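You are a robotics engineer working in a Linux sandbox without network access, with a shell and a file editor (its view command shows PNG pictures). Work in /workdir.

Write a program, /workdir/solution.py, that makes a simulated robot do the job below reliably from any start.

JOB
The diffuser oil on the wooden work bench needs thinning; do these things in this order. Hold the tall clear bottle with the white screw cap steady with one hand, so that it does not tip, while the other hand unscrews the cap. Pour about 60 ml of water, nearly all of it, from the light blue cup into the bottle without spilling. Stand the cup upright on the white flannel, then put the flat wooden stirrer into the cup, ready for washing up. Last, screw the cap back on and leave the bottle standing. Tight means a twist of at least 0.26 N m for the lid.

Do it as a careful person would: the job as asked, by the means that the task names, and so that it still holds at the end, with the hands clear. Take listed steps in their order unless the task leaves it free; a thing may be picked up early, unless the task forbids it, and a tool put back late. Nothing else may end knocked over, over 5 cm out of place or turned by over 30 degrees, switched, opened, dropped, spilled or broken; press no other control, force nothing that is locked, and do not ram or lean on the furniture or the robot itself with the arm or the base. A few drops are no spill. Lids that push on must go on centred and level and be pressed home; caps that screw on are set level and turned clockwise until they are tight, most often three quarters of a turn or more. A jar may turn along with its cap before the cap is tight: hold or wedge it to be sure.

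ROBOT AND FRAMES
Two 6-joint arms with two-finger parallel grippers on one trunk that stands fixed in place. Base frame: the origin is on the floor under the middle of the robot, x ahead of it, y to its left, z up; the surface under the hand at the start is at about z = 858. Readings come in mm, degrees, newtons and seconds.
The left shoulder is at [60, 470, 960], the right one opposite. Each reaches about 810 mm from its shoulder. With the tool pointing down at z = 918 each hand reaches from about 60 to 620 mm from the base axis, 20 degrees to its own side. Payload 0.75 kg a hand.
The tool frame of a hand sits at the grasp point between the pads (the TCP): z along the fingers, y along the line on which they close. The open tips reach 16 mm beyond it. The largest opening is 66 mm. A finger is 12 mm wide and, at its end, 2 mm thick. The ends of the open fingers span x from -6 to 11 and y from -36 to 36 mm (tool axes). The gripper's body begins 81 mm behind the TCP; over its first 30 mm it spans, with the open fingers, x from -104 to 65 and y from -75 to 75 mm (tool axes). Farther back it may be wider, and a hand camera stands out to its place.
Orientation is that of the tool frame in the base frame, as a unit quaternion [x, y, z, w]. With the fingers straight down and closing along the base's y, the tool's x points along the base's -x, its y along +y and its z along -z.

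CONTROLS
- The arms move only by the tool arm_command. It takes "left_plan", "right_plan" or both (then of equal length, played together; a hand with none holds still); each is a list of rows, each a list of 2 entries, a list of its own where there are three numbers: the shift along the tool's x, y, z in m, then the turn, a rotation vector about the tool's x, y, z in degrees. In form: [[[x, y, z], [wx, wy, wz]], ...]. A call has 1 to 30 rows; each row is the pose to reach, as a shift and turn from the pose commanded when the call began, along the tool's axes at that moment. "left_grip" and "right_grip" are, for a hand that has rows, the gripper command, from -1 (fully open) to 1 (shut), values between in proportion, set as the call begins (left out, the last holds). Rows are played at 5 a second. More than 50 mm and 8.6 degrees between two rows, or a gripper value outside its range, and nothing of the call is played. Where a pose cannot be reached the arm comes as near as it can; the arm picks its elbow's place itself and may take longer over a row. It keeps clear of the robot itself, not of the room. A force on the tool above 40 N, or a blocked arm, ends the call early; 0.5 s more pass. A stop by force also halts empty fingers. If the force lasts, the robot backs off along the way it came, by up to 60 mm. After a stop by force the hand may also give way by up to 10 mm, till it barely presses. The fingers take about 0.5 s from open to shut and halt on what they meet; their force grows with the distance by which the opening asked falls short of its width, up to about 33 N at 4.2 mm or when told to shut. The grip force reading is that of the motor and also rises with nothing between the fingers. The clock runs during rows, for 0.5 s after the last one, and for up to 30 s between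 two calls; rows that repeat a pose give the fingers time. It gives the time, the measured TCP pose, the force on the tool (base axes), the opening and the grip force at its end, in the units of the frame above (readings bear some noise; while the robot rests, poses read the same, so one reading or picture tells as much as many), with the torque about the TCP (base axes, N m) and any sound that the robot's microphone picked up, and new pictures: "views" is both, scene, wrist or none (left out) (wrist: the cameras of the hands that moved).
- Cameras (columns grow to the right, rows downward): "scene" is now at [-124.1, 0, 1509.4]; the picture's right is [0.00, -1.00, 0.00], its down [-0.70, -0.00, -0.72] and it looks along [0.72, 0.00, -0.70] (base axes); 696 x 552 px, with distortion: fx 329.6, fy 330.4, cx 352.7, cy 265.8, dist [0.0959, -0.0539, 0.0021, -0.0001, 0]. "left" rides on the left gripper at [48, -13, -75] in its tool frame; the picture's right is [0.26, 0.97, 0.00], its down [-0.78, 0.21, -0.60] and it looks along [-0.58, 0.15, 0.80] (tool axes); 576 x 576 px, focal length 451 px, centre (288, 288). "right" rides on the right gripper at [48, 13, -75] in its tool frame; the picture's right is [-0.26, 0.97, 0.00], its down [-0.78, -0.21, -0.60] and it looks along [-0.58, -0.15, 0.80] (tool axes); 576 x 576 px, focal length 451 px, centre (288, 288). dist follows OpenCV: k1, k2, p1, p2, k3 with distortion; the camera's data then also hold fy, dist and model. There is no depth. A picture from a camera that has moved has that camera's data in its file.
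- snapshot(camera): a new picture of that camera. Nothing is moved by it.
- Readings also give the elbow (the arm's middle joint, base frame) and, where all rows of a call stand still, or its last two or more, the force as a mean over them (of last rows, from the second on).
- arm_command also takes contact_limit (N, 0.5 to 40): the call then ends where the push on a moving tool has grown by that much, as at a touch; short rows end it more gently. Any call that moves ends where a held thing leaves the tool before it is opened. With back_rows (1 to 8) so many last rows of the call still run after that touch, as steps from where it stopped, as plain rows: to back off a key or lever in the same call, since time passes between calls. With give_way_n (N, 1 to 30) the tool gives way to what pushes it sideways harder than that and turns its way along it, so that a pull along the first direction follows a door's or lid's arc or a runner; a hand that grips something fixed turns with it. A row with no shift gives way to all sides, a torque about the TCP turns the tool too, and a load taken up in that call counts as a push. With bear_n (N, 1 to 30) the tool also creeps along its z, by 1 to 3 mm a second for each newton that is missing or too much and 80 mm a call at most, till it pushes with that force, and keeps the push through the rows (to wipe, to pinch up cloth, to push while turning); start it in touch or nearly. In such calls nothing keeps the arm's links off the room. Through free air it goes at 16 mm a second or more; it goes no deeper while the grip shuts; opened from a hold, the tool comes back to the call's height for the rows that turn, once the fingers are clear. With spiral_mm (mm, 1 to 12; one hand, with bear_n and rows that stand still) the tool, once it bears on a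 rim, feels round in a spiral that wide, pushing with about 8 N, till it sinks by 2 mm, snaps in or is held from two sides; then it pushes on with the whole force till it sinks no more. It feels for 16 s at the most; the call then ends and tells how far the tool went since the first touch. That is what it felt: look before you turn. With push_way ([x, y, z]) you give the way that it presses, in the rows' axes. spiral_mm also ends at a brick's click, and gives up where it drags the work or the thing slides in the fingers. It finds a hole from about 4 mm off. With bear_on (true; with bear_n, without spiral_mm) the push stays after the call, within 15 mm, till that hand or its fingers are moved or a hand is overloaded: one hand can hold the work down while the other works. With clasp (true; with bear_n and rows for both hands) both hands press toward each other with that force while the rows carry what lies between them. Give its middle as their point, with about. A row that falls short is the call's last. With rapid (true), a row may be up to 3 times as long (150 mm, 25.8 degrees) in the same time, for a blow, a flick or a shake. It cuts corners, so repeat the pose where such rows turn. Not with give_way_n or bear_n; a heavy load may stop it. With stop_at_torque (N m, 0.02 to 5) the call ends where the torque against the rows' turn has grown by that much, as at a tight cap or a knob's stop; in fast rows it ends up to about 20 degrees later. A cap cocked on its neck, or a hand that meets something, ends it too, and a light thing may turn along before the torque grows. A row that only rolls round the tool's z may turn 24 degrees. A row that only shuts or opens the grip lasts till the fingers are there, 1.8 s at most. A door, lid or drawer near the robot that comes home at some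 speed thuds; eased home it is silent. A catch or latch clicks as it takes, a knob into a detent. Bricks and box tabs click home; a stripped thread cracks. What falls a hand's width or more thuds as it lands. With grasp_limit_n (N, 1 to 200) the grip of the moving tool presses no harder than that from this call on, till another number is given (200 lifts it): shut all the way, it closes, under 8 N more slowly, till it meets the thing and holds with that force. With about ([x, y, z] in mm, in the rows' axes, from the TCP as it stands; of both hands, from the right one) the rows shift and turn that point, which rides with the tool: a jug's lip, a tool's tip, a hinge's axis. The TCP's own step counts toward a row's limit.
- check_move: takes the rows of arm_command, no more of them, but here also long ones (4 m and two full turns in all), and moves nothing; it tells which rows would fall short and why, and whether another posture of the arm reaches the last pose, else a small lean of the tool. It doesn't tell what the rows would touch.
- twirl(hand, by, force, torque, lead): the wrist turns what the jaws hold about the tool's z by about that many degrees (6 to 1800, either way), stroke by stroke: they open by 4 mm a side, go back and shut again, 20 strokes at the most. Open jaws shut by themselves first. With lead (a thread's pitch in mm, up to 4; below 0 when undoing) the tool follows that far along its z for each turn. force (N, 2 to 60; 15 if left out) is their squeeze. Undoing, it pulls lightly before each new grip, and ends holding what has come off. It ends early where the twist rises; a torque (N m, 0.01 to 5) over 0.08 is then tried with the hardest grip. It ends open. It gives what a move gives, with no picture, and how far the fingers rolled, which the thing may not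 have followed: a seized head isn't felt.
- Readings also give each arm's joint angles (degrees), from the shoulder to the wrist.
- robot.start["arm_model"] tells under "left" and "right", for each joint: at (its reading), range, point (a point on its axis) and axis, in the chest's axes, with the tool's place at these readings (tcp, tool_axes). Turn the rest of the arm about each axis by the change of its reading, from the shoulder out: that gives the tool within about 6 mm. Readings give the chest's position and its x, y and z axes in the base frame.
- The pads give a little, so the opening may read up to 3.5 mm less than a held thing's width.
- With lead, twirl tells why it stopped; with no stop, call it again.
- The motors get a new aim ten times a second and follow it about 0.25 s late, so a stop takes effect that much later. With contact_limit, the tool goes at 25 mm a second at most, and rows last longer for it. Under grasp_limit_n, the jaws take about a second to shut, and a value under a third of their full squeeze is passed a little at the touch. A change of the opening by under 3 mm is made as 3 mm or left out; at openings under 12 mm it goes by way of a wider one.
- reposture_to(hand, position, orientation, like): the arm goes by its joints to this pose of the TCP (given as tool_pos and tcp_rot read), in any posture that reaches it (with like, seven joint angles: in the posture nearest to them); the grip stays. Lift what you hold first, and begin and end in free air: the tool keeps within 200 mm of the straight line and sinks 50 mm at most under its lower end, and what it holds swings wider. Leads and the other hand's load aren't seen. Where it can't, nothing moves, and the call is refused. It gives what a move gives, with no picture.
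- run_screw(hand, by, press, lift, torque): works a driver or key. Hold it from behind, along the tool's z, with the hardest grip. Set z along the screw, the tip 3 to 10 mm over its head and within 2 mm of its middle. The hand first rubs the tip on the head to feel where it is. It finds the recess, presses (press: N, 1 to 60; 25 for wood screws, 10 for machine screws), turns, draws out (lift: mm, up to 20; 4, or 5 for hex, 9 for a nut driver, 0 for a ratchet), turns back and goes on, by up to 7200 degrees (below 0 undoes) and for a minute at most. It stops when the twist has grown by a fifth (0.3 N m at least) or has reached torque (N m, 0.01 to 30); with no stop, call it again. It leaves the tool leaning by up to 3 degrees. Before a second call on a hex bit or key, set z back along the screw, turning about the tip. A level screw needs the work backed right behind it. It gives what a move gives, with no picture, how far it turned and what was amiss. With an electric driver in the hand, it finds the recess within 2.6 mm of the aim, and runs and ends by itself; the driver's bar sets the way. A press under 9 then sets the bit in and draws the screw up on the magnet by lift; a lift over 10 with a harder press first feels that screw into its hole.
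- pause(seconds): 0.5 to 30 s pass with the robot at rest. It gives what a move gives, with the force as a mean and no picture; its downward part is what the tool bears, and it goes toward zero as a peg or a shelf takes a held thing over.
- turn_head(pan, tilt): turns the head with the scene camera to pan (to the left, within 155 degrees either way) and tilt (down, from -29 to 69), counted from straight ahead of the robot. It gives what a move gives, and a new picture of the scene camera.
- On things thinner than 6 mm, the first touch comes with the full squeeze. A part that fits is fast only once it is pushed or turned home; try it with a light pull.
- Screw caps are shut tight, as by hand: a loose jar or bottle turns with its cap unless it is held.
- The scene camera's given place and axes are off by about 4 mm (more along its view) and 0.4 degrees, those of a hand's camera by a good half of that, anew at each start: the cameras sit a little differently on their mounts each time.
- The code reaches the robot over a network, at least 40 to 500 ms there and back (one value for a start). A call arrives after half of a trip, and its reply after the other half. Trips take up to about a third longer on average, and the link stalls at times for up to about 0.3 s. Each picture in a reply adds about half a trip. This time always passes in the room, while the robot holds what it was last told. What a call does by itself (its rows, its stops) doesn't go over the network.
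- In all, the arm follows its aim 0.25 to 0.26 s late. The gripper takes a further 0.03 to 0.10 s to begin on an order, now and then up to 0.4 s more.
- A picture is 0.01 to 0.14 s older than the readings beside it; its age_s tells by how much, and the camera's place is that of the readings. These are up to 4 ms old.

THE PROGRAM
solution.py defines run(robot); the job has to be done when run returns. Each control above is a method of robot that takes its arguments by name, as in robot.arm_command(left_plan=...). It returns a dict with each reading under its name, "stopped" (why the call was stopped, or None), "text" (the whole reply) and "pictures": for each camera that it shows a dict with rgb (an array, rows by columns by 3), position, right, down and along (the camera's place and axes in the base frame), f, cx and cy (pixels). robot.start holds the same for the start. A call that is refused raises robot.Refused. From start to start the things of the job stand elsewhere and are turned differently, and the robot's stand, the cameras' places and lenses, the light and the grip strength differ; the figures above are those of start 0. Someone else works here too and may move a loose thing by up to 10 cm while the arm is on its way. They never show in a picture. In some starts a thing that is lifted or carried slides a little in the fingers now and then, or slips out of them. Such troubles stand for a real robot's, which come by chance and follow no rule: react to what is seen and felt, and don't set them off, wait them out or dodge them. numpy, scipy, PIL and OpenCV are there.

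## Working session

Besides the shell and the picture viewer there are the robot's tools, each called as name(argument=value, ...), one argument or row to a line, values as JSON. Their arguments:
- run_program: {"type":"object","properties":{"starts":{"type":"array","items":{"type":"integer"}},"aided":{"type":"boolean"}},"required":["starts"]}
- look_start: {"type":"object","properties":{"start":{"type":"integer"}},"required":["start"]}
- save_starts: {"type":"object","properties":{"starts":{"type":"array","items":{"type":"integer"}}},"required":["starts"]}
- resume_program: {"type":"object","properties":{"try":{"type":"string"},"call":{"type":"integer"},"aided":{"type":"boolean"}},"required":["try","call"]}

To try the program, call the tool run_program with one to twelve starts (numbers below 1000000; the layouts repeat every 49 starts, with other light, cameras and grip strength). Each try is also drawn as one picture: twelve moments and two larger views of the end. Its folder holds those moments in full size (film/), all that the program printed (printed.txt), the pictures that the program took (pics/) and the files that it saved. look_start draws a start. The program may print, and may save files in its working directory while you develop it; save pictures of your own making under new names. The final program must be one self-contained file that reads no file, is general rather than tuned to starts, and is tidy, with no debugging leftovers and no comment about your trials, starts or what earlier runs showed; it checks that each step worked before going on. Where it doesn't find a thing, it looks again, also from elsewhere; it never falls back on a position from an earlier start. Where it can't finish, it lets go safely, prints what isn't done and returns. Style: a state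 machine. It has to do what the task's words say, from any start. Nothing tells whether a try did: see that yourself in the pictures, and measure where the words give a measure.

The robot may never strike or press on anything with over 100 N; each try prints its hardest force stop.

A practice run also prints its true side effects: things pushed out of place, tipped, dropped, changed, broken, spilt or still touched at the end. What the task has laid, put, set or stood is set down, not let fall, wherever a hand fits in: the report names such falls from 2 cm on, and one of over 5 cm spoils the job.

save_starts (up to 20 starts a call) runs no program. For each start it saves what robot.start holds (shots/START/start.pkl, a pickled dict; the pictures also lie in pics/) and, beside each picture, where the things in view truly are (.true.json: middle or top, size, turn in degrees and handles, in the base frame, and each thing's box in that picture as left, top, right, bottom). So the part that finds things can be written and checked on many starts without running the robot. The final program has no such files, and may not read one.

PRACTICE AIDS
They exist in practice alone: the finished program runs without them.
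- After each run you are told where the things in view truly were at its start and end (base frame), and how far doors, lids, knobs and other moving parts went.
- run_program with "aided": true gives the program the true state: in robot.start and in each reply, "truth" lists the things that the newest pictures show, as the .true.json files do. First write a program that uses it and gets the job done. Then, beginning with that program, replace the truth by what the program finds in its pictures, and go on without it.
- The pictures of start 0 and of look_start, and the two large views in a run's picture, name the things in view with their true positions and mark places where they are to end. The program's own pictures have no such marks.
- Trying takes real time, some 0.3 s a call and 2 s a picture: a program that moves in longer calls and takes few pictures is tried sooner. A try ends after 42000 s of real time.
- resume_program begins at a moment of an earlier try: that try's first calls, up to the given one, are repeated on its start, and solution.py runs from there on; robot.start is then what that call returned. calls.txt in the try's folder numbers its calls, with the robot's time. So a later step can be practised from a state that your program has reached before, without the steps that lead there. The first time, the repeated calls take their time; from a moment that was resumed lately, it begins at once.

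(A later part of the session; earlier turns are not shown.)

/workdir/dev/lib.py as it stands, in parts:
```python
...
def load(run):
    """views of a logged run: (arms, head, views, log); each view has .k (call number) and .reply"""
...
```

```bash
cd /workdir/dev; cat f_hand.py
```

```text
# ---------------------------------------------------------------- finding, fetching and putting down

SURE, SHIFTED = 0.2, 18.0
BENCH_TOP = (170, -700), (730, 700)


def withdrawn(stance, hold, distance):
    """The stance that goes with the tool backed off along its fingers."""
    return stance @ frame(-hold[:3, 2] * distance)


class Handler(Driver):
    """Looks for the things and moves them about. A `use` is a function from an arm and a hold to a plan or None."""

    def __init__(self, robot):
        super().__init__(robot)
        self.things = Cup(), Bottle(), Stirrer(), Flannel(), Cap()
        self.cup, self.bottle, self.stirrer, self.flannel, self.cap = self.things
        self.views, self.visited, self.bench = [], NO_BALLS, None
        self.chance, self.latest = np.random.default_rng(0), self.arms["left"]
        self.whim = np.zeros(3)

    def carrier(self, thing):
        return next((arm for arm in self.arms.values() if arm.thing is thing), None)

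    def space(self, arm, tips, near=None, beside=(READY,)):
        return Space(arm, self.bench, self.things, tips, near, beside)

    def present_space(self, arm, beside=()):
        return self.space(arm, tip_balls(arm.opening, arm.thing, arm.hold), beside=[arm.other.goal, *beside])

    def travel(self, arm, goal):
        """Goes to a posture through free air."""
        arm.entry = None
        if not np.allclose(arm.goal, goal, atol=1e-3):
            upright = arm.hold[2, :3] if arm.thing and arm.thing.spills else None
            self.move(arm, self.present_space(arm).route(arm.goal, goal, upright), speed=150.0 if arm.thing else 220.0)
        arm.entry, self.latest = arm.forward(goal), arm

    def enter(self, plans):
        """Goes to where the first plan begins to which there is a way. Returns that plan, or None."""
        for plan in itertools.islice(plans, 5):
            with contextlib.suppress(Cramped):
                self.travel(plan.arm, plan.path[0])
                return plan
        return None

    def back_off(self, arm):
        """After a trouble: notes a lost load, opens an empty hand and goes out the way it came in."""
        if arm.thing and abs(arm.opening - arm.thing.girth) > 7:
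            arm.thing.pose, arm.thing = frame([*arm.pose[:2, 3], self.bench.z]), None
        if not arm.thing:
            self.grip(arm, MAX_OPENING)
        if arm.entry is not None and arm.follow([arm.entry], arm.goal):
            self.leave(arm, arm.entry)

    def park(self):
        """Takes the arms out of the way, the one that came last first, and keeps upright what can spill."""
        for arm in (self.latest, self.latest.other):
            goal = READY
            if arm.thing and arm.thing.spills:
                scripts = [(z / 100 - y / 50, [turned(frame((380, arm.side * y, self.bench.z + z)), spin)], arm.hold)
                           for y, z, spin in itertools.product((260, 430), (40, 140), range(0, 360, 20))]
                plan = next(self.present_space(arm).plans(scripts, arm.goal), None)
                goal = plan.path[0] if plan else arm.goal
            self.travel(arm, goal)

    # looking

    def look(self, arm, point, toward=None, apart=None, dip=36, beside=()):
        """A view of a point by an empty hand, from near the posture `toward` and another side than the view `apart`.

        The hand stays clear of the path `beside`, which the other arm has before it.
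        The `whim` favours one way of looking, so that a step that is tried again gets other pictures.
        """
        space, eye, scripts = self.present_space(arm, beside[::-4]), np.linalg.inv(arm.eye()), []
        screens = np.r_[space.far, space.near]
        screens = screens[np.linalg.norm(screens[:, :2] - point[:2], axis=1) > 45]
        for distance, heading, pitch in itertools.product((260, 340, 450, 600), range(-140, 141, 14), (24, 38, 52, 66)):
            way = tool_axes(heading, pitch)[:, 2]
            sight = balls((np.linspace(point - way * 50, point - way * distance, 20), 0))
            cost = distance / 70 + 8 * ramp(spacing(sight, screens), 35, 0) + ((pitch - dip) / 20) ** 2
            cost -= way @ self.whim
            if apart:
                cost += 8 * ramp(np.degrees(np.arccos(way @ apart.pose[:3, 2] * 0.9999)), 55, 0)
            scripts += [(cost, [frame(point - way * distance, tool_axes(heading, pitch, r))], eye) for r in (-90, 90)]
        self.enter(space.plans(scripts, arm.goal if toward is None else toward))
        return self.view(arm)

    def look_round(self):
        """Views of the whole bench by the head and by the empty hands, from other places each time."""
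        views = []
        for arm in [arm for arm in self.arms.values() if not arm.thing]:
            for y in (420, 230, 40):
                point = np.array([430, arm.side * y, self.bench.z + 120]) + self.chance.uniform(-50, 50, 3)
                views.append(self.look(arm, point, dip=55))
            self.travel(arm, READY)
        return views + [self.scene(pan) for pan in (20, -20)]

    def map_bench(self, z):
        for thing in self.things:
            if thing.pose is not None and cdist(thing.spheres, self.visited).min(1, initial=np.inf).max() > 6:
                self.visited = np.r_[self.visited, thing.spheres]
        self.bench = Bench(self.views, z, self.visited)

    def seek(self, thing, views, grid, height_doubt, allowed=True):
        """Locates a thing on the part of a level grid that lies on the bench top."""
        depths = self.bench.look_up(self.bench.depth, grid).T
        return locate(thing, views, grid, allowed & (depths > 28) & (depths < 350), height_doubt)

    def find(self, things, views):
        """Locates things anywhere on the bench. Returns those that are found."""
        found = []
        for thing in things:
            pose, sureness = self.seek(thing, views, level_grid(*BENCH_TOP, self.bench.z), 4)
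            if sureness > SURE:
                thing.pose = pose
                found.append(thing)
        return found

    def find_again(self):
        """Locates anew, anywhere on the bench, whatever lies there and is still needed."""
        self.find([thing for thing in self.things if thing.pose is not None and not thing.done], self.look_round())
        self.map_bench(self.bench.z)

    def confirm(self, thing, views):
        """Makes sure that a thing is about where it was, and refines its pose."""
        grid = level_grid(thing.place - 220, thing.place + 220, thing.place[2])
        pose, sureness = self.seek(thing, views, grid, 1.5, np.linalg.norm(grid - thing.place, axis=2) < 125)
        distance, angle = gap_between(pose, thing.pose)
        stayed = sureness > SURE and max(distance, angle * thing.flat) < SHIFTED
        if stayed or sureness > 2 * SURE:
            thing.pose = pose
        if not stayed:
            raise Trouble(f"the {thing.name} is not where it was expected")

    def check_hold(self, arm):
        """Measures, by the hand's own camera, how the thing sits in the fingers."""
        view, thing, before = self.view(arm), arm.thing, arm.hold
        if abs(arm.opening - thing.girth) > 7:
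            raise Trouble(f"the {thing.name} has left the fingers")

        def fit(inward, down, degrees):
            hold = nudged(frame((inward, 0, down)) @ before, (0, 0, 0, 0, degrees, 0))
            return fit_held(thing, [view], arm.pose @ np.linalg.inv(hold), [5, 0.2, 5, 0.3, 3, 0.3])

        def merit(found):
            return found[1] + 0.6 * view.sees(apply(found[0], thing.shapes[0])).mean() + 0.05 * (found is fits[0])

        fits = [fit(0, 0, 0)]
        if fits[0][1] < 0.66 or max(gap_between(fits[0][0], arm.load_pose)) > 10:
            fits += [found for found in itertools.starmap(fit, thing.slides) if found[1] > 0.62]
        pose, share = max(fits, key=merit)
        if share > 0.5:
            arm.hold = np.linalg.inv(pose) @ arm.pose
        if max(gap_between(before, arm.hold)) > SHIFTED:
            raise Trouble(f"the {thing.name} has slid in the fingers")

    def sight_up(self, plan, target, height):
        """Views a held thing and its target together, from two sides, with the other hand, and corrects both.

        Returns the plan's stances, shifted along with the target.
        """
        arm, before = plan.arm, target.place
        views = [self.look(arm.other, before + UP * height, beside=plan.path)]
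        views.append(self.look(arm.other, before + UP * height, apart=views[0], beside=plan.path))
        self.confirm(target, views + [self.scene()])
        target.pose, _ = fit_outline(target.parts, views, target.pose, [3, 3, 3, 0, 0, 3], (3, 2, 1.5))
        self.check_hold(arm)
        seen, share = fit_held(arm.thing, views, arm.load_pose, [3, 3, 4, 1, 2, 1])
        if share > 0.3:
            arm.hold = np.linalg.inv(seen) @ arm.pose
        elif arm.thing.spills:
            raise Trouble(f"the {arm.thing.name} is not to be seen in the hand")
        return frame(target.place - before) @ plan.stances

    def watch_hold(self, arm):
        """After sighting up: one more view by the other hand. Tells whether the thing has slid in the fingers."""
        seen, share = fit_held(arm.thing, [self.view(arm.other)], arm.load_pose, [3, 0.3, 3, 0.3, 3, 0.3])
        slid = share > 0.7 and max(gap_between(seen, arm.load_pose)) > 4
        if slid:
            arm.hold = np.linalg.inv(seen) @ arm.pose
        return slid

    # taking

    def graspings(self, arm, thing, grips, pose=None):
        """Plans to come in on a thing in one of some grips and to lift it."""
        stances = [turned(thing.pose if pose is None else pose, spin) for spin in thing.spins]
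        scripts = [(cost, [withdrawn(s, hold, thing.stand_off), s, raised(s, 45)], hold)
                   for s in stances for cost, hold in grips]
        return self.space(arm, tip_balls(thing.span), [thing, self.flannel]).plans(scripts)

    def surround(self, thing, plan):
        """Brings open fingers round a thing, watching it on the way. Returns the tool's pose as it should be."""
        if plan is None:
            raise Cramped(f"the {thing.name} is out of reach")
        arm, grip = plan.arm, np.linalg.inv(thing.pose) @ plan.stances[1] @ plan.hold
        self.grip(arm, MAX_OPENING)
        self.confirm(thing, [self.look(arm, thing.spheres[:, :3].mean(0), plan.path[0], dip=45), self.scene()])
        self.grip(arm, thing.span)
        self.travel(arm, plan.path[0])
        for distance in (28, 11 * thing.flat):
            pose, share = thing.fit_near(self.view(arm))
            if share < 0.35 or gap_between(pose, thing.pose)[0] > SHIFTED:
                raise Trouble(f"the {thing.name} is not in front of the fingers")
            thing.pose = pose
            self.line(arm, backed(pose @ grip, distance + 20), backed(pose @ grip, distance), speed=50.0)
            self.settle(arm, tries=2)
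        if thing.flat:
            self.touch_down(arm, thing.pose @ grip)
        return thing.pose @ grip

    def shut(self, arm, thing):
        if abs(self.grip(arm, 0) - thing.girth) > 4:
            raise Trouble(f"the fingers have missed the {thing.name}")

    def pick(self, thing, grips):
        """Lifts a thing in one of the grips listed for each arm."""
        plan = cheapest(next(self.graspings(arm, thing, grips[arm]), None) for arm in grips)
        wanted, arm = self.surround(thing, plan), plan.arm
        self.shut(arm, thing)
        arm.thing, arm.hold, thing.pose = thing, plan.hold @ np.linalg.inv(wanted) @ arm.pose, None
        arm.hold[1, 3] = 0
        self.leave(arm, raised(wanted, 45))
        self.check_hold(arm)
        return arm

    def fetch(self, thing, use):
        """Gets a thing into a hand that can use it, by way of the bench if need be. Returns the plan for the use."""
        self.empty_hands(but=thing)
        plans = {arm: [(cost, hold, use(arm, hold)) for cost, hold in thing.grips] for arm in self.arms.values()}
        apt = {arm: [(cost + plan.cost, hold) for cost, hold, plan in plans[arm] if plan] for arm in plans}
        others = [(12 + cost / 4, hold) for cost, hold in thing.grips]
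        for _ in range(4):
            if not any(apt.values()):
                break
            arm = self.carrier(thing) or self.pick(thing, {a: apt[a] + others for a in apt})
            plan = use(arm, arm.hold)
            if plan:
                return plan
            apt[arm] = [(cost, hold) for cost, hold in apt[arm] if max(gap_between(hold, arm.hold)) > 5]
            self.put_aside(arm, lambda pose: cheapest(next(self.graspings(a, thing, apt[a], pose), None) for a in apt))
        raise Cramped(f"no hand can take the {thing.name} where it has to go")

    # putting down

    def puttings(self, arm, thing, hold, places, near=()):
        """Plans to set a thing down at one of some places (cost, pose) and to back off."""
        scripts = [(cost, [raised(s, 45), s, withdrawn(s, hold, thing.stand_off)], hold)
                   for cost, pose in places for s in (turned(pose, spin) for spin in range(0, 360, 15))]
        return self.space(arm, tip_balls(thing.span, thing, hold), near).plans(scripts, arm.thing and arm.goal)

    def put(self, plan):
        """From above the planned place: sets the thing down and lets go."""
        arm, stance = plan.arm, plan.stances[1]
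        self.check_hold(arm)
        self.line(arm, raised(stance, 25) @ arm.hold, raised(stance, 8) @ arm.hold, speed=50.0)
        self.touch_down(arm, stance @ arm.hold)
        self.let_go(arm, stance)

    def let_go(self, arm, stance):
        thing, arm.thing = arm.thing, None
        thing.pose = stance
        self.grip(arm, thing.span)
        self.leave(arm, backed(stance @ arm.hold, thing.stand_off))

    def put_aside(self, arm, taking, toward=(400, 0), shunned=()):
        """Sets the held thing down on the bare bench, where `taking` gives a good plan for what comes next."""
        thing = arm.thing
        others = np.concatenate([t.spheres for t in self.things if t.pose is not None])
        spots = level_grid((260, -390), (600, 450), self.bench.z, 30).reshape(-1, 3)
        gaps = (cdist(spots[:, :2], others[:, :2]) - others[:, 3]).min(1)
        costs = (5 * ramp(gaps, 150, 40) + np.linalg.norm(spots[:, :2] - toward, axis=1) / 120
                 + sum(10 * ramp(np.linalg.norm(spots - place, axis=1), 130, 40) for place in shunned))
        free = (gaps > 45) & (self.bench.look_up(self.bench.bare, spots) > 50)
        options = []
        for k in sorted(np.flatnonzero(free), key=costs.__getitem__):
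            places = [(costs[k] + height, frame(spots[k] + UP * height)) for height in (0, 12)]
            plans = self.puttings(arm, thing, arm.hold, places)
            for plan in itertools.islice(plans, 12 if thing.flat else 1):
                if self.bench.look_up(self.bench.bare, apply(plan.stances[1], thing.body[:, :3])).min() > 8:
                    sequel = taking(plan.stances[1])
                    options += [plan._replace(cost=plan.cost + sequel.cost)] if sequel else []
            if len(options) > 15:
                break
        plan = self.enter(sorted(options, key=lambda plan: plan.cost))
        if plan is None:
            raise Cramped(f"there is no place to put the {thing.name} down")
        self.put(plan)
        self.park()

    def empty_hands(self, but=None):
        """Each hand lays what it carries down on its own side, where it can take it again."""
        for arm in self.arms.values():
            thing = arm.thing
            if thing not in (None, but):
                self.put_aside(arm, lambda pose: next(self.graspings(arm, thing, thing.grips, pose), None),
                               (420, 330 * arm.side))
```

```bash
cd /workdir/dev; cat g_job.py
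```

```text
# ---------------------------------------------------------------- the job

BENCH_HEIGHT = 858
POUR_TILTS = [0, 15, 30, 48, 50, 54, 58, 62, 66, 70, 75, 78, 82.3]
HOOK = [(0, 32, 0), (7, 14, 16), (7, -7, 16), (7, -3, 16), (-8, -6, 16), (-4, -12, 0), (0, -22, 0)]
STRIDE = 20
TIGHT, LEAST_FRICTION = 0.26, 0.2
NEARBY = 150
TRIES = 8
STEPS = {
    "calibrate_arms": "calibrating the arms",
    "find_things": "finding the things",
    "unscrew": "unscrewing the cap",
    "pour": "pouring the water",
    "stand_cup": "standing the cup on the flannel",
    "dip_stirrer": "putting the stirrer into the cup",
    "set_cap_on": "setting the cap on the bottle",
    "tighten": "screwing the cap tight",
    "return_bottle": "standing the bottle where it was",
}


def pouring_stance(mouth, heading, lip, tilt):
    """The cup, tilted along a heading, with the point of its rim at the bearing `lip` close over the bottle's mouth."""
    ahead = np.interp(tilt, [0, 30, 48], [-45, -24, -3])
    above = (3.2 + np.clip((ahead + 15) * np.tan(np.radians(86.4 - max(tilt, 30))), 0, 30)
             + np.interp(tilt, [0, 40, 52], [20, 4, 0]))
    return (turned(frame(mouth), heading) @ frame((ahead, 0, above), rot_y(np.radians(tilt)))
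            @ turned(frame((-Cup.RIM, 0, -Cup.HEIGHT)), -lip))


class Job(Handler):
    """A state machine: each state is a method that returns the name of the next."""

    def __init__(self, robot):
        super().__init__(robot)
        self.step = self.holder = self.home = None
        self.cramped = self.cocked = False
        self.bad_places, self.screwed, self.troubles = [], 0, collections.Counter()

    def run(self):
        state = "calibrate_arms"
        while state:
            self.step = state if state in STEPS else self.step
            self.whim = self.chance.normal(0, 3, 3) * (self.troubles[self.step] > 1)
            try:
                state = getattr(self, state)()
            except (Trouble, ValueError, IndexError, cv2.error) as trouble:
                print(f"Trouble in {STEPS[self.step]}: {trouble}")
                self.troubles[self.step] += 3 if isinstance(trouble, Stuck) else 1
                self.cramped = isinstance(trouble, Cramped)
                state = "recover" if self.troubles[self.step] < TRIES else "give_up"

    # plans

    def pouring(self, arm, hold, place):
        """Stances: off the bottle, tilted just short of pouring (the fourth), and on until only a sip is left."""
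        if hold[2, 3] > Cup.HEIGHT - 32:
            return None
        scripts = []
        for heading, lip in itertools.product(range(0, 360, 10), (-60, 60, -40, 40)):
            stances = [raised(pouring_stance(place + UP * Bottle.MOUTH, heading, lip, tilt), height)
                       for tilt, height in zip(POUR_TILTS, [60, 25, 22, 16] + [0] * 20)]
            stances[0] = frame(-35 * tool_axes(heading, 0)[:, 2]) @ stances[0]
            scripts.append((0, stances, hold))
        return next(self.space(arm, tip_balls(Cup.girth, self.cup, hold), [self.bottle]).plans(scripts), None)

    def standing(self, arm, hold):
        places = [(np.hypot(x, y) / 5, raised(self.flannel.pose @ frame((x, y, 0)), Flannel.THICK))
                  for x, y, _ in [(0, 0, 0), *ring(20, 0, 8)]]
        return next(self.puttings(arm, self.cup, hold, places, [self.flannel]), None)

    def returning(self, arm, hold):
        places = [(np.hypot(x, y) / 10, self.home @ frame((x, y, 0))) for x, y, _ in [(0, 0, 0), *ring(80, 0, 8)]]
        places = [(cost, pose) for cost, pose in places if self.bench.look_up(self.bench.bare, pose[None, :3, 3]) > 40]
        return next(self.puttings(arm, self.bottle, hold, places), None)

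    def dipping(self, arm, hold):
        """Stances: the paddle over the cup, at its rim and on its floor, then the hand backed off."""
        if Stirrer.TIP[0] - hold[0, 3] < Cup.HEIGHT + 15:
            return None
        scripts = []
        for heading, lean in itertools.product(range(0, 360, 15), (22, -22)):
            axes = rot_y(np.radians(90 - lean))
            stances = [turned(frame(self.cup.place), heading) @ frame((ahead * np.sign(lean), 0, z), axes)
                       @ frame(np.negative(Stirrer.TIP))
                       for ahead, z in ((-4, Cup.HEIGHT + 30), (-4, Cup.HEIGHT - 10), (12, Cup.FLOOR + 3))]
            scripts.append((0, stances + [withdrawn(stances[-1], hold, Stirrer.stand_off)], hold))
        return next(self.space(arm, tip_balls(Stirrer.span), [self.cup]).plans(scripts), None)

    def turning(self, arm, partner, place):
        """Stances of the cap: over the bottle, then on its seat through one clockwise stroke."""
        seat = frame(place + UP * Bottle.CAP_SEAT)
        scripts = []
        for heading, (short, stroke) in itertools.product(range(0, 360, 10), ((0, 100), (0.5, 80), (1.5, 60), (4, 40))):
            stances = [turned(seat, heading - angle) for angle in range(0, stroke + 1, STRIDE)]
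            scripts += [(short + cost, [raised(stances[0], 56), *stances], hold) for cost, hold in Cap.grips]
        return next(self.space(arm, tip_balls(Cap.span), [self.bottle], [partner]).plans(scripts), None)

    def hooking(self, arm, partner, place, hold):
        """Stances of the cap: over the bottle, tilted, resting on the mouth (the third), snug, righted, on, turned."""
        scripts = []
        for heading, way in itertools.product(range(0, 360, 10), (-1, 1)):
            mouth = turned(frame(place + UP * Bottle.MOUTH), heading)
            stances = [mouth @ frame((way * x, 0, z), rot_y(np.radians(way * tilt))) for x, z, tilt in HOOK]
            scripts.append((0, stances + [raised(turned(stances[-1], -2 * STRIDE), -5)], hold))
        return next(self.space(arm, tip_balls(Cap.span), [self.bottle], [partner]).plans(scripts), None)

    def steadying(self, workers, work, pose):
        """The plan by which one hand holds the bottle so that the other, one of the workers, can work on its top."""
        options = []
        for arm in workers:
            for plan in itertools.islice(self.graspings(arm.other, self.bottle, Bottle.grips, pose), 4):
                sequel = work(arm, arm.other.posture(plan.stances[1] @ plan.hold), pose[:3, 3])
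                options.append(sequel and plan._replace(cost=plan.cost + sequel.cost))
        return cheapest(options)

    def serving(self, pose):
        """The plan to steady the bottle at a pose, with the cost of pouring into it there added."""
        plan = self.steadying(self.arms.values(), self.turning, pose)
        sequel = plan and cheapest(self.pouring(arm, Cup.grips[0][1], pose[:3, 3]) for arm in self.arms.values())
        return sequel and plan._replace(cost=plan.cost + sequel.cost)

    def capping(self, arm, hold):
        return self.steadying([arm], functools.partial(self.hooking, hold=hold), self.bottle.pose)

    # both hands on the bottle

    def steady_bottle(self, workers, work):
        """Takes the bottle by its neck and brings the other hand over it. Returns that hand's plan."""
        if not self.holder:
            self.park()
            plan = self.steadying(workers, work, self.bottle.pose)
            self.surround(self.bottle, plan)
            self.shut(plan.arm, self.bottle)
            self.holder = plan.arm
        plan = work(self.holder.other, self.holder.goal, self.bottle.place)
        if plan is None:
            raise Trouble("the bottle's top is out of reach")
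        self.travel(plan.arm, plan.path[0])
        return plan

    def straddle_cap(self, height):
        """Steadies the bottle and brings open fingers round the cap, which sits at a height over its seat.

        Returns that hand, its stroke in degrees and a point on the cap's axis.
        """
        plan = self.steady_bottle(self.arms.values(), self.turning)
        arm, seat = plan.arm, raised(plan.stances[1], height)
        self.grip(arm, Cap.span)
        self.line(arm, seat @ plan.hold, speed=50.0)
        seen, share = fit_held(self.cap, [self.view(arm)], seat, [2, 2, 2, 0.3, 0.3, 0])
        axis = seen[:3, 3] if share > 0.5 and gap_between(seen, seat)[0] < 7 else seat[:3, 3]
        self.line(arm, frame(axis, seat[:3, :3]) @ plan.hold)
        return arm, STRIDE * (len(plan.stances) - 2), axis

    def swing(self, arm, axis, degrees, lead=0.0):
        """Turns the tool round the upright through `axis`, anticlockwise, rising by `lead` in a full turn."""
        tool = frame(-axis) @ arm.forward(arm.goal)
        angles = np.linspace(0, degrees, int(abs(degrees) / 8) + 2)[1:]
        self.line(arm, *[turned(frame(axis + UP * lead * angle / 360), angle) @ tool for angle in angles])

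    def regrip_cap(self, arm, axis, degrees):
        self.grip(arm, Cap.span)
        self.swing(arm, axis, degrees)
        self.settle(arm, tries=2)
        self.shut(arm, self.cap)

    def stride(self, arm, axis, lead=0.0):
        """Turns the tool one stride clockwise. Returns the twist read against it, the joints' friction included."""
        self.swing(arm, axis, -STRIDE, lead)
        return self.reply[arm.name + "_moment"][2]

    def shift_cap(self, arm, height):
        """Moves the cap up or down, and tells whether it went along against the hand that holds the bottle."""
        before = arm.pose[2, 3] - self.holder.pose[2, 3]
        self.line(arm, raised(arm.forward(arm.goal), height), speed=20.0)
        return (arm.pose[2, 3] - self.holder.pose[2, 3] - before) / height > 0.6

    def take_cap_off(self):
        arm, stroke, axis = self.straddle_cap(0)
        for needed in (320, 150, 150, 150):
            for angle in np.diff(np.linspace(0, needed, -(-needed // stroke) + 1)):
                self.regrip_cap(arm, axis, -angle)
                self.swing(arm, axis, angle, Bottle.LEAD)
            if self.shift_cap(arm, 12):
                break
            self.shift_cap(arm, -12)
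        else:
            raise Stuck("the cap does not come off")
        tool = arm.forward(arm.goal)
        stance = frame([*axis[:2], tool[2, 3] - Cap.GRIP_HEIGHT], rot_z(np.arctan2(tool[1, 2], tool[0, 2])))
        arm.thing, arm.hold, self.bottle.shut = self.cap, np.linalg.inv(stance) @ tool, False
        self.leave(arm, raised(tool, 40))
        self.check_hold(arm)
        self.free_bottle()
        self.travel(arm.other, READY)

    def hook_cap(self, arm, stances):
        """Rests the tilted cap on the mouth, draws its low edge snug round the neck and rights it on the way down.

        Tells whether it went on.
        """
        self.line(arm, *stances[1:3] @ arm.hold, speed=20.0, spin=15.0)
        rest = arm.load_pose[2, 3]
        stances = raised(stances, rest - self.bottle.place[2] - Bottle.MOUTH)
        self.line(arm, *stances[3:-1] @ arm.hold, speed=12.0, spin=12.0)
        if arm.load_pose[2, 3] < rest - 11:
            return True
        self.line(arm, raised(arm.pose, 12), speed=30.0)
        return False

    def start_thread(self, arm):
        """Presses the hooked cap lightly onto its thread, turns it until that holds it, and lets go."""
        self.ease(arm)
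        self.line(arm, raised(arm.pose, -6), speed=12.0)
        axis = arm.load_pose[:3, 3]
        arm.thing, self.bottle.shut, self.screwed = None, True, 2 * STRIDE
        self.swing(arm, axis, -self.screwed, Bottle.LEAD)
        self.ease(arm)
        self.grip(arm, Cap.span)
        self.swing(arm, axis, self.screwed)
        self.leave(arm, arm.entry)

    def free_bottle(self):
        holder, self.holder = self.holder, None
        self.grip(holder, Bottle.span)
        self.leave(holder, backed(holder.forward(holder.goal), Bottle.stand_off))

    def back_out(self):
        """Both hands leave their work, the one that holds the bottle last."""
        for arm in sorted(self.arms.values(), key=lambda arm: arm is self.holder):
            self.back_off(arm)
        self.holder = None

    # checks

    def cup_on_flannel(self):
        return np.abs(apply(np.linalg.inv(self.flannel.pose), self.cup.place)[:2]).max() < 40

    def inspect_cup(self):
        """Locates the standing cup, and tells whether there is wood to be seen in its mouth."""
        arm = self.arms["left" if self.cup.place[1] > 0 else "right"]
        views = [self.look(arm, self.cup.place + UP * 50, dip=55)]
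        self.park()
        views.append(self.scene())
        self.confirm(self.cup, views)
        mouth = apply(self.cup.pose, [ring(radius, Cup.HEIGHT) for radius in np.sqrt(np.arange(20, 800, 40))])
        return any(np.mean(sample(light_blue(view), view.project(mouth)) < 0.25) > 0.035 for view in views)

    # the states

    def calibrate_arms(self):
        self.views += self.survey()
        zeros = {arm: arm.zero for arm in self.arms.values()}
        try:
            points = calibrate(self.views, [*zeros, self.head])
        finally:
            for arm, zero in zeros.items():
                arm.goal = arm.goal + arm.zero - zero
        near = points[(np.abs(points[:, 0] - 500) < 300) & (np.abs(points[:, 2] - BENCH_HEIGHT) < 30)]
        if len(near) < 20:
            raise Trouble("the bench top is not to be seen")
        height = np.percentile(near[:, 2], 20)
        balance(self.views, height)
        self.map_bench(height)
        return "find_things"

    def find_things(self):
        wanted = self.cup, self.bottle, self.stirrer, self.flannel
        self.find([thing for thing in wanted if thing.pose is None], self.views)
        self.map_bench(np.median([self.bench.z] + [thing.place[2] for thing in wanted if thing.pose is not None]))
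        if any(thing.pose is None for thing in wanted):
            self.find(wanted, self.look_round())
            self.map_bench(self.bench.z)
        missing = [thing.name for thing in wanted if thing.pose is None]
        if missing:
            raise Trouble("not found: " + ", ".join(missing))
        return "unscrew"

    def unscrew(self):
        if self.bottle.shut:
            plan = self.serving(self.bottle.pose)
            if not self.bad_places and (plan is None or plan.cost > 6):
                return "make_room"
            self.take_cap_off()
        return "pour"

    def pour(self):
        """Pours in one steady tilt: a stream that falters runs down the cup's outside, a fast one overshoots."""
        plan = self.fetch(self.cup, functools.partial(self.pouring, place=self.bottle.place))
        arm = plan.arm
        self.travel(arm, plan.path[0])
        self.check_hold(arm)
        self.line(arm, *[stance @ arm.hold for stance in plan.stances[1:4]], speed=80.0, spin=18.0)
        stances = self.sight_up(plan, self.bottle, 190)
        self.line(arm, *stances[3:5] @ arm.hold, speed=30.0, spin=8.0)
        self.settle(arm, 1.5)
        if self.watch_hold(arm):
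            self.line(arm, stances[4] @ arm.hold, speed=30.0, spin=8.0)
        self.line(arm, *stances[5:] @ arm.hold, speed=80.0, spin=7.5)
        self.watch_hold(arm)
        if np.degrees(np.arccos(arm.load_pose[2, 2])) < POUR_TILTS[-1] - 4:
            raise Trouble("the cup has not been tilted far enough")
        self.step = "stand_cup"
        self.line(arm, *stances[-2::-1] @ arm.hold, speed=80.0, spin=25.0)
        self.travel(arm.other, READY)
        return "stand_cup"

    def stand_cup(self):
        if self.carrier(self.cup) or not self.cup_on_flannel():
            plan = self.fetch(self.cup, self.standing)
            self.travel(plan.arm, plan.path[0])
            view = self.look(plan.arm.other, self.flannel.place, dip=45, beside=plan.path)
            self.confirm(self.flannel, [view, self.scene()])
            self.put(plan)
            self.park()
        self.inspect_cup()
        if not self.cup_on_flannel():
            raise Trouble("the cup does not stand on the flannel")
        return "dip_stirrer"

    def dip_stirrer(self):
        if not self.cup_on_flannel():
            return "stand_cup"
        if not self.stirrer.done:
            plan = self.fetch(self.stirrer, self.dipping)
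            self.travel(plan.arm, plan.path[0])
            stances = self.sight_up(plan, self.cup, 110)
            for stance in stances[:3]:
                self.line(plan.arm, stance @ plan.arm.hold, speed=40.0)
            self.stirrer.done = True
            self.let_go(plan.arm, stances[2])
            self.park()
        if not self.inspect_cup():
            self.stirrer.pose = frame([*self.cup.place[:2], self.bench.z])
            self.stirrer.done = not self.find([self.stirrer], self.look_round())
            raise Trouble("the stirrer is not to be seen in the cup")
        return "set_cap_on"

    def set_cap_on(self):
        if self.cocked and self.bottle.shut:
            self.take_cap_off()
        self.cocked = False
        if not self.bottle.shut:
            arm = self.fetch(self.cap, self.capping).arm.other
            stances = self.steady_bottle([arm], functools.partial(self.hooking, hold=arm.hold)).stances
            self.check_hold(arm)
            if not any(self.hook_cap(arm, frame(stances[0][:3, 1] * aside) @ stances) for aside in (0, 4, -4, 7, -7)):
                raise Trouble("the cap does not go onto the neck")
            self.start_thread(arm)
        return "tighten"

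    def tighten(self):
        """Turns the cap in strides until, grip after grip, it takes the tight twist more than open fingers do."""
        arm, stroke, axis = self.straddle_cap(Bottle.LEAD)
        idle = max(LEAST_FRICTION, *[self.stride(arm, axis) for _ in range(stroke // STRIDE)])
        angle, firm = stroke, 0
        while firm < 4 and self.screwed < 800:
            if angle == stroke or firm:
                self.regrip_cap(arm, axis, angle)
                angle = 0
            angle, self.screwed = angle + STRIDE, self.screwed + STRIDE
            twist = self.stride(arm, axis, Bottle.LEAD * (not firm)) - idle
            firm = firm + 1 if twist > TIGHT else max(firm - 1, 0)
        self.grip(arm, Cap.span)
        self.swing(arm, axis, angle)
        self.leave(arm, raised(arm.forward(arm.goal), 56))
        self.free_bottle()
        self.park()
        if firm < 4 or self.screwed < 220:
            self.step, self.cocked = "set_cap_on", True
            raise Trouble("the cap has not run down its thread and has to come off again")
        return "return_bottle"

    def return_bottle(self):
        if self.home is None or not self.carrier(self.bottle) and gap_between(self.bottle.pose, self.home)[0] < NEARBY:
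            return None
        plan = self.fetch(self.bottle, self.returning)
        self.travel(plan.arm, plan.path[0])
        self.put(plan)
        self.park()
        return None

    def recover(self):
        """Clears the hands and looks round. After every third trouble they lay down their load, to take it afresh."""
        self.back_out()
        for arm in self.arms.values():
            self.anchor(arm)
        if self.bench:
            self.park()
            self.find_again()
        if self.troubles[self.step] % 3 == 0:
            self.empty_hands(but=self.bottle)
        crowded = self.cramped or self.carrier(self.bottle)
        return "make_room" if crowded and self.step != "return_bottle" else self.step

    def make_room(self):
        """Stands the bottle where both hands can work on it, off wherever it was in the way or out of reach."""
        self.empty_hands(but=self.bottle)
        arm = self.carrier(self.bottle)
        if not arm:
            pose = self.bottle.pose
            arm = self.pick(self.bottle, dict.fromkeys(self.arms.values(), Bottle.grips))
            self.home = pose if self.home is None else self.home
            self.bad_places.append(pose[:3, 3])
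        here = arm.load_pose[:2, 3]
        way = (450, -130 * np.sign(self.flannel.place[1])) - here
        self.put_aside(arm, self.serving, here + way * min(1, 110 / np.linalg.norm(way)), self.bad_places)
        return self.step

    def give_up(self):
        steps = list(STEPS.values())
        print("Not done: " + ", ".join(steps[steps.index(STEPS[self.step]):]))
        for action in (self.back_out, self.empty_hands, self.park):
                action()
        return None


def run(robot):
    Job(robot).run()
```

```bash
cd /workdir/dev; wc -l ../runs/038_start33/say.txt; grep -n -i "trouble\|STATE\|state" ../runs/038_start33/say.txt | cut -c1-140 | head -50; cat spy.py | head -120
```

```text
179 ../runs/038_start33/say.txt
20:  51 TROUBLE Cramped('the right arm cannot reach where it has to go')
97: 152 TROUBLE Trouble('the cup has slid in the fingers')
110: 179 TROUBLE Trouble('the cup is not in front of the fingers')
121: 205 TROUBLE Trouble('the cup is not in front of the fingers')
132: 231 TROUBLE Trouble('the cup is not in front of the fingers')
143: 259 TROUBLE Trouble('the cup is not in front of the fingers')
154: 285 TROUBLE Trouble('the cup is not in front of the fingers')
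165: 312 TROUBLE Trouble('the cup is not in front of the fingers')
176: 339 TROUBLE Trouble('the cup is not in front of the fingers')
import traceback, os
LOG=[]
def say(*a): LOG.append('%4d '%(len(ROBOT.log)-1)+' '.join(('%.2f'%x if isinstance(x,(float,np.floating)) else str(x)) for x in a))
def six(a,b): d=np.linalg.inv(a)@b; return np.r_[d[:3,3],Rot.from_matrix(d[:3,:3]).as_rotvec(degrees=True)]
FITS=[]
def spy():
    import sys
    g=globals()
    def wrap(owner,name,after):
        f=owner[name] if isinstance(owner,dict) else getattr(owner,name)
        def w(*a,**k):
            r=f(*a,**k); after(sys._getframe(1).f_code.co_name,r,*a,**k); return r
        w.__name__=name
        owner.__setitem__(name,w) if isinstance(owner,dict) else setattr(owner,name,w)
    def keep(tag,parts,views,pose): FITS.append((len(ROBOT.log)-1,tag,[(v.tag,np.concatenate([v.project(outline(v,apply(pose,p[0]))[0]@apply(pose,p[0])) for p in parts])) for v in views[:3]]))
    def vi(c,r,v,pic,car): v.tag=(len(ROBOT.log)-1,getattr(car,'name','scene'))
    wrap(View,'__init__',vi)
    def fo(c,r,parts,views,guess,*a):
        if c not in('locate','fit_held'):
            x=''
            if c=='bottle_twist': x='Mz %.2f %.2f '%(JOB.reply['left_moment'][2],JOB.reply['right_moment'][2])+trr(ROBOT.log[-1][2],'lid','oil bottle')
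            say(c,'fit',six(guess,r[0]),r[1],x); keep(c,parts,views,r[0])
    wrap(g,'fit_outline',fo)
    def fh(c,r,t,views,guess,*a): say(c,'held',t.name,six(guess,r[0]),r[1]); keep(c,t.parts,views,r[0])
    wrap(g,'fit_held',fh)
    def lo(c,r,t,views,*a): say('locate',t.name,r[0][:3,3],r[1],'' if t.pose is None else r[0][:3,3]-t.place); keep('loc',t.parts,views,r[0])
    wrap(g,'locate',lo)
    wrap(Handler,'shut',lambda c,r,d,a,t: say('shut',a.name,t.name,a.opening,six(a.forward(a.goal),a.pose)))
    wrap(Driver,'touch_down',lambda c,r,d,a,p: say('touch',a.pose[:3,3]-p[:3,3],*['%.1f:%d'%(ROBOT.log[i][2][a.name+'_tool_pos'][2]-d.reply[a.name+'_tool_pos'][2],ROBOT.log[i][2][a.name+'_force'][2]) for i in(-4,-3,-2,-1) if 'left_force' in ROBOT.log[i][2]]))
    wrap(Handler,'let_go',lambda c,r,d,a,s: say('let_go',a.name,s[:3,3]))
    wrap(Driver,'call',lambda c,r,d,*a,**k: r.get('stopped') and say('STOP',r['stopped'][:200]))
    wrap(Job,'stride',lambda c,r,d,a,*x: say('stride',r,d.reply[a.other.name+'_moment'][2],trr(d.reply,'lid','oil bottle')))
    wrap(Job,'hook_cap',lambda c,r,d,a,s: say('hook',r,*[trr(ROBOT.log[i][2],'lid','oil bottle') for i in((-2,-1) if r else (-3,-2))]))
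    wrap(Job,'inspect_cup',lambda c,r,d: say('inspect',r))
    wrap(Job,'shift_cap',lambda c,r,d,a,h: say('shift_cap',h,r,a.pose[:3,3]-a.forward(a.goal)[:3,3]))
def trr(r,*names): return '; '.join('%s y%s t%s'%(t['centre'],t.get('yaw'),t.get('tilt')) for n in names for t in [truth(r,n)] if t)
```

```bash
cd /workdir/dev; ./S 038_start33 30 60; ./S 038_start33 120 210; cat fits.py; cat nopour.py; ls ../runs/038_start33
```

```text
-- 038_start33
 31 fit_near fit [ 0.1 -0.1 -0.3 0. -0. -0.1] 0.92 
 33 shut left bottle 35.20 [1.4 0.1 0.7 0. 0.2 0.5]
 35 fit held bottle [ 2.4 -0.1 -5.3 0.1 -0.2 0. ] 0.57
 37 fit held bottle [ 0.1 0.2 0. 0.1 -0. -0.2] 0.69
 41 touch [-1.1 -1.1 1. ] 5.1:3 0.1:5 0.0:6 0.0:-4
 43 let_go left [470. 90. 859.6]
 46 == unscrew 252s
 49 locate bottle [464.5 92.1 859.2] 0.62 [-5.5 2.1 -0.4]
 51 fit_near fit [ 0. 0.3 -0.6 0. -0. -0.9] 0.90 
 51 TROUBLE Cramped('the right arm cannot reach where it has to go')
 51 move837 < line843 < surround1302 < steady_bottle1529 < straddle_cap1543 < take_cap_off1576 < unscrew1681
 51 == recover 266s
-- 038_start33
 123 shut left cap 35.60 [-0. -0.2 -0.5 0.2 -0.1 0.4]
 125 shift_cap 12 True [-0.7 -0.1 1.4]
 127 fit held cap [ 1.2 0.5 -0.8 -0.1 0.2 -0.2] 0.90
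 130 == pour 551s
 132 fit held cap [-0.2 -0.1 0.3 -0.4 -0.2 -0.4] 0.76
 137 touch [ 0.5 -2.2 0.9] 1.7:5 -0.1:7 -0.1:8 0.0:-1
 139 let_go left [590. 90. 859.6]
 144 locate cup [488.3 281.9 860.9] 1.02 [ 0. -0.6 0.1]
 146 fit_near held cup [-0.4 0.3 0.7 -0. 0. -0. ] 0.94
 148 fit_near held cup [-0.1 0.9 -0.3 -0. 0. 0. ] 0.79
 150 shut left cup 57.40 [ 0. 0. 0.9 -0.1 0.1 -0. ]
 152 fit held cup [-1.9 0. -4.5 -0.3 -1.9 0.2] 0.49
 152 fit held cup [ 0.3 0.8 0.4 0.3 -0.6 0. ] 0.14
 152 fit held cup [ 0.9 0.2 -0.2 0.1 0.1 0. ] 0.22
 152 fit held cup [-1.9 0. -4.5 -0.3 -1.9 0.2] 0.49
 152 fit held cup [-8.9 -0. -4.9 -0.6 4.8 -0.1] 0.74
 152 fit held cup [-9.2 -0.1 -6.8 -0.6 0.4 -0.6] 0.15
 152 fit held cup [ 23.1 0.2 2. 1.2 -19.6 0.3] 0.52
 152 fit held cup [ 15.5 -0.1 -2.9 -0.9 -20.3 -0.2] 0.98
 152 fit held cup [ 3.6 0. -4.9 -0.8 -7.3 -0. ] 0.98
 152 fit held cup [-8.2 0. -4.1 -0.8 5.2 0.1] 0.97
 152 fit held cup [-16.7 0.1 13.8 -0.5 16.1 -0.5] 0.63
 152 fit held cup [-5.7 0.1 -5.3 -0.4 -1.7 0.4] 0.37
 152 fit held cup [ 9.1 0.3 11. 0.5 -4. 0.1] 0.44
 152 fit held cup [ 3.6 0.1 9.1 -0.7 -7.3 -0.2] 0.98
 152 fit held cup [-8.1 0.2 9.9 -0.5 5. -0.3] 0.98
 152 fit held cup [-2.4 -0.3 0.2 0.1 0.7 0. ] 0.08
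 152 fit held cup [-8. 0.5 9.8 0.1 1.1 -0.2] 0.38
 152 fit held cup [ 22.3 0.1 10.8 -0.9 -18.7 -0.1] 0.54
 152 fit held cup [ 7.2 0.1 10. -0.9 -7. 0.2] 0.64
 152 fit held cup [-6.3 0.4 -0.3 -0.6 4.6 -0. ] 0.64
 152 fit held cup [-2.2 -0.1 -0.2 -0.2 0.7 0. ] 0.09
 152 fit held cup [-10.5 -0.2 -9.8 0.1 -0.9 -0.5] 0.21
 152 fit held cup [ 1.3 -0.1 -9.4 -0. -0. 0.2] 0.36
 152 fit held cup [15.7 -0.1 -5.4 -0.8 -7.1 0.2] 0.73
 152 fit held cup [ 7.2 -0.1 -5.7 -0.7 4.5 0.1] 0.73
 152 fit held cup [ -3.4 0.2 -14.9 -0.5 17.2 -0.1] 0.56
 152 fit held cup [ 5.9 -0. -5.6 -0.2 1.9 0.1] 0.27
 152 fit held cup [ 1.1 -0.2 5.5 -0.1 0.1 0.3] 0.35
 152 fit held cup [ 3.6 -0.5 -12.3 0.4 0.6 -0.2] 0.43
 152 fit held cup [ 7.8 0. -4.1 -0.8 5.2 0.4] 0.98
 152 fit held cup [ 0.7 0.4 0.4 -0. -0.2 -0. ] 0.17
 152 fit held cup [ 8. 0.1 -3.9 -0.2 1.1 0.3] 0.36
 152 fit held cup [ 26.9 0.9 7.1 -2.4 -23.8 -0.4] 0.59
 152 fit held cup [19.6 -0.1 9.1 -0.9 -7.4 -0.1] 0.98
 152 fit held cup [ 7.7 -0. 9.9 -0.9 5.2 0. ] 0.98
 152 fit held cup [ 3.1 0.2 -0.7 -1.3 0.1 -0. ] 0.15
 152 fit held cup [ 0.2 -0.3 -7.4 0.7 -2.8 0.1] 0.50
 152 fit held cup [ 4.8 0.3 9.4 -0.1 -0.4 0.3] 0.44
 152 fit held cup [ 2.4 -0.2 14.2 0.5 -2.5 0.3] 0.43
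 152 fit held cup [ 8.6 -0. 6.1 -1.1 5.5 0.1] 0.66
 152 fit held cup [ 1.4 -0.1 -0.6 0.2 -0.6 0. ] 0.11
 152 TROUBLE Trouble('the cup has slid in the fingers')
 152 check_hold1251 < pick1320 < fetch1332 < _pour2
 152 == recover 614s
 165 locate bottle [409.7 148.8 856.9] 0.81 [-0. 1.5 -3. ]
 165 locate stirrer [331.9 656.4 859.6] 0.60 [-77.7 344.1 1. ]
 165 locate flannel [ 524.8 -140. 865.3] 1.06 [-2.9 -3.3 4. ]
 165 locate cap [591.1 88.5 858. ] 1.06 [ 1.1 -1.5 -1.6]
 165 == pour 663s
 167 fit held cup [-0.3 0.1 -0.1 -0.1 0.6 0. ] 0.97
 171 touch [4.3 0.1 8.4] 0.4:5 -0.1:14 -0.2:17 0.0:-5
 173 let_go left [410. 360. 859.6]
 177 locate cup [419.6 362.5 864.3] 0.54 [9.6 2.5 4.7]
 179 fit_near held cup [ 2.8 -4.4 4. -0. 0. 0. ] 0.28
 179 TROUBLE Trouble('the cup is not in front of the fingers')
 179 surround1300 < pick1315 < fetch1332 < _pour2
 179 == recover 712s
 200 locate cup [420.6 362.1 866.2] 0.44 [ 0.9 -0.4 1.9]
 200 locate bottle [409.6 149.7 860.3] 0.64 [-0. 0.8 3.4]
 200 locate stirrer [331.5 656.3 859.5] 0.83 [-0.4 -0.1 -0.1]
 200 locate flannel [ 524. -135.9 862.4] 0.89 [-0.8 4.2 -2.8]
 200 locate cap [589.7 88.8 860.2] 1.17 [-1.4 0.3 2.2]
 200 == pour 775s
 203 locate cup [419.5 361. 865.7] 0.83 [-1.1 -1.1 -0.6]
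 205 fit_near held cup [ 3.7 1. 1.8 -0. 0. -0. ] 0.14
 205 TROUBLE Trouble('the cup is not in front of the fingers')
 205 surround1300 < pick1315 < fetch1332 < _pour2
 205 == recover 792s
import sys,pickle,numpy as np,cv2
from PIL import Image
# usage: fits.py run size cols k1 k2 ...   (k = call number of a logged fit, or pK for the raw picture of call K)
run='/workdir/runs/'+sys.argv[1]; size=int(sys.argv[2]); cols=int(sys.argv[3])
log=pickle.load(open(run+'/log.pkl','rb')); F=pickle.load(open(run+'/fits.pkl','rb')); ims=[]
def put(o,t): cv2.putText(o,t,(3,12),0,.45,(255,255,0),1); ims.append(o)
for a in sys.argv[4:]:
    if a[0]=='p':
        for c,p in log[int(a[1:])][2]['pictures'].items(): put(cv2.resize(np.asarray(p['rgb'],np.uint8),(size,size),interpolation=cv2.INTER_AREA),a+c)
        continue
    by={}
    for k,tag,vs in F:
        if k==int(a):
            for t,px in vs: by.setdefault(t,[]).append((tag,px))
    for (k,c),l in by.items():
        if any(t!='loc' for t,_ in l): l=[x for x in l if x[0]!='loc']
        img=np.asarray(log[k][2]['pictures'][c]['rgb'],np.uint8); px=np.concatenate([p for _,p in l]); q=np.clip(px,0,img.shape[1::-1])
        m=(q.min(0)+q.max(0))/2; r=max(25,np.ptp(q,axis=0).max()*.6)
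        if r>288: m=np.array([288,288.]); r=288
        s=size/2/r; M=np.array([[s,0,size/2-s*m[0]],[0,s,size/2-s*m[1]]]); o=cv2.warpAffine(img,M,(size,size),flags=cv2.INTER_CUBIC)
        for p in (px*s+M[:,2])[::1 if s>1 else 2]: cv2.rectangle(o,(int(p[0]),int(p[1])),(int(p[0])+1,int(p[1])+1),(255,0,0),-1)
        put(o,f'{a} {l[0][0]} {c}')
ims+=[np.zeros_like(ims[0])]*(-len(ims)%cols)
Image.fromarray(np.vstack([np.hstack(ims[i:i+cols]) for i in range(0,len(ims),cols)])).save('/workdir/m.png')
def _pour(self):
    plan = self.fetch(self.cup, functools.partial(self.pouring, place=self.bottle.place))
    arm = plan.arm
    self.travel(arm, plan.path[0])
    self.line(arm, *[stance @ arm.hold for stance in plan.stances[1:3]], speed=80.0, spin=18.0)
    stances = self.sight_up(plan, self.bottle, 190)
    self.line(arm, *stances[1::-1] @ arm.hold, speed=80.0, spin=30.0)
    self.travel(arm.other, READY)
    return "stand_cup"
Job.pour=_pour
calls.txt
ck_give_up.pkl
ck_make_room.pkl
ck_pour.pkl
ck_recover.pkl
ck_unscrew.pkl
film
film.png
fits.pkl
log.pkl
pics
printed.txt
say.txt
solution.py
```

```bash
cd /workdir/dev; cat ../runs/038_start33/printed.txt | head -30; ./S 038_start33 0 29; python - <<'E'
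import pickle,numpy as np
log=pickle.load(open('/workdir/runs/038_start33/log.pkl','rb'))
for k in (0,1,2,143,144,146,148,152,164,165,167,176,177,179):
    r=log[k][2]
    print(k,log[k][0],[(t.get('name'),t.get('centre'),t.get('yaw'),t.get('tilt')) for t in r.get('truth',[]) if any(n in t.get('name','') for n in('cup','stir'))])
E
python fits.py 038_start33 330 4 148 152 167 177 179
```

```text
Trouble in unscrewing the cap: the right arm cannot reach where it has to go
Trouble in pouring the water: the cup has slid in the fingers
Trouble in pouring the water: the cup is not in front of the fingers
Trouble in pouring the water: the cup is not in front of the fingers
Trouble in pouring the water: the cup is not in front of the fingers
Trouble in pouring the water: the cup is not in front of the fingers
Trouble in pouring the water: the cup is not in front of the fingers
Trouble in pouring the water: the cup is not in front of the fingers
Trouble in pouring the water: the cup is not in front of the fingers
Not done: pouring the water, standing the cup on the flannel, putting the stirrer into the cup, setting the cap on the bottle, screwing the cap tight, standing the bottle where it was
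-- 038_start33
 0 == calibrate_arms 0s
 24 == find_things 119s
 24 locate cup [487.5 282.6 859.6] 0.76 
 24 locate bottle [591.6 187.1 859.3] 0.50 
 24 locate stirrer [407.2 313.9 860.6] 0.78 
 24 locate flannel [ 527.3 -136.3 860.7] 0.75 
 24 == unscrew 148s
 24 == make_room 148s
 27 locate bottle [590. 186.8 860. ] 0.82 [-1.5 -0.2 0.6]
 29 fit_near fit [ 0. -0.5 0.2 0. -0. -0.1] 0.92 
0 start [('wooden stirrer', [409.0, 311.0, 862.0], 102.0, 0)]
1 turn_head [('wooden stirrer', [409.0, 311.0, 862.0], 102.0, 0)]
2 turn_head [('wooden stirrer', [409.0, 311.0, 862.0], 102.0, 0)]
143 snapshot [('wooden stirrer', [409.0, 311.0, 862.0], 102.0, 0)]
144 turn_head [('wooden stirrer', [409.0, 311.0, 862.0], 102.0, 0)]
146 snapshot [('wooden stirrer', [409.0, 311.0, 862.0], 102.0, 0)]
148 snapshot [('wooden stirrer', [409.0, 311.0, 862.0], 102.0, 0)]
152 snapshot [('wooden stirrer', [409.0, 311.0, 862.0], 102.0, 0)]
164 turn_head [('wooden stirrer', [409.0, 311.0, 862.0], 102.0, 0)]
165 turn_head [('wooden stirrer', [409.0, 311.0, 862.0], 102.0, 0)]
167 snapshot [('wooden stirrer', [409.0, 311.0, 862.0], 102.0, 0)]
176 snapshot [('wooden stirrer', [410.0, 311.0, 862.0], 102.0, 0)]
177 turn_head [('wooden stirrer', [410.0, 311.0, 862.0], 102.0, 0)]
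179 snapshot [('wooden stirrer', [410.0, 311.0, 862.0], 102.0, 0)]
```

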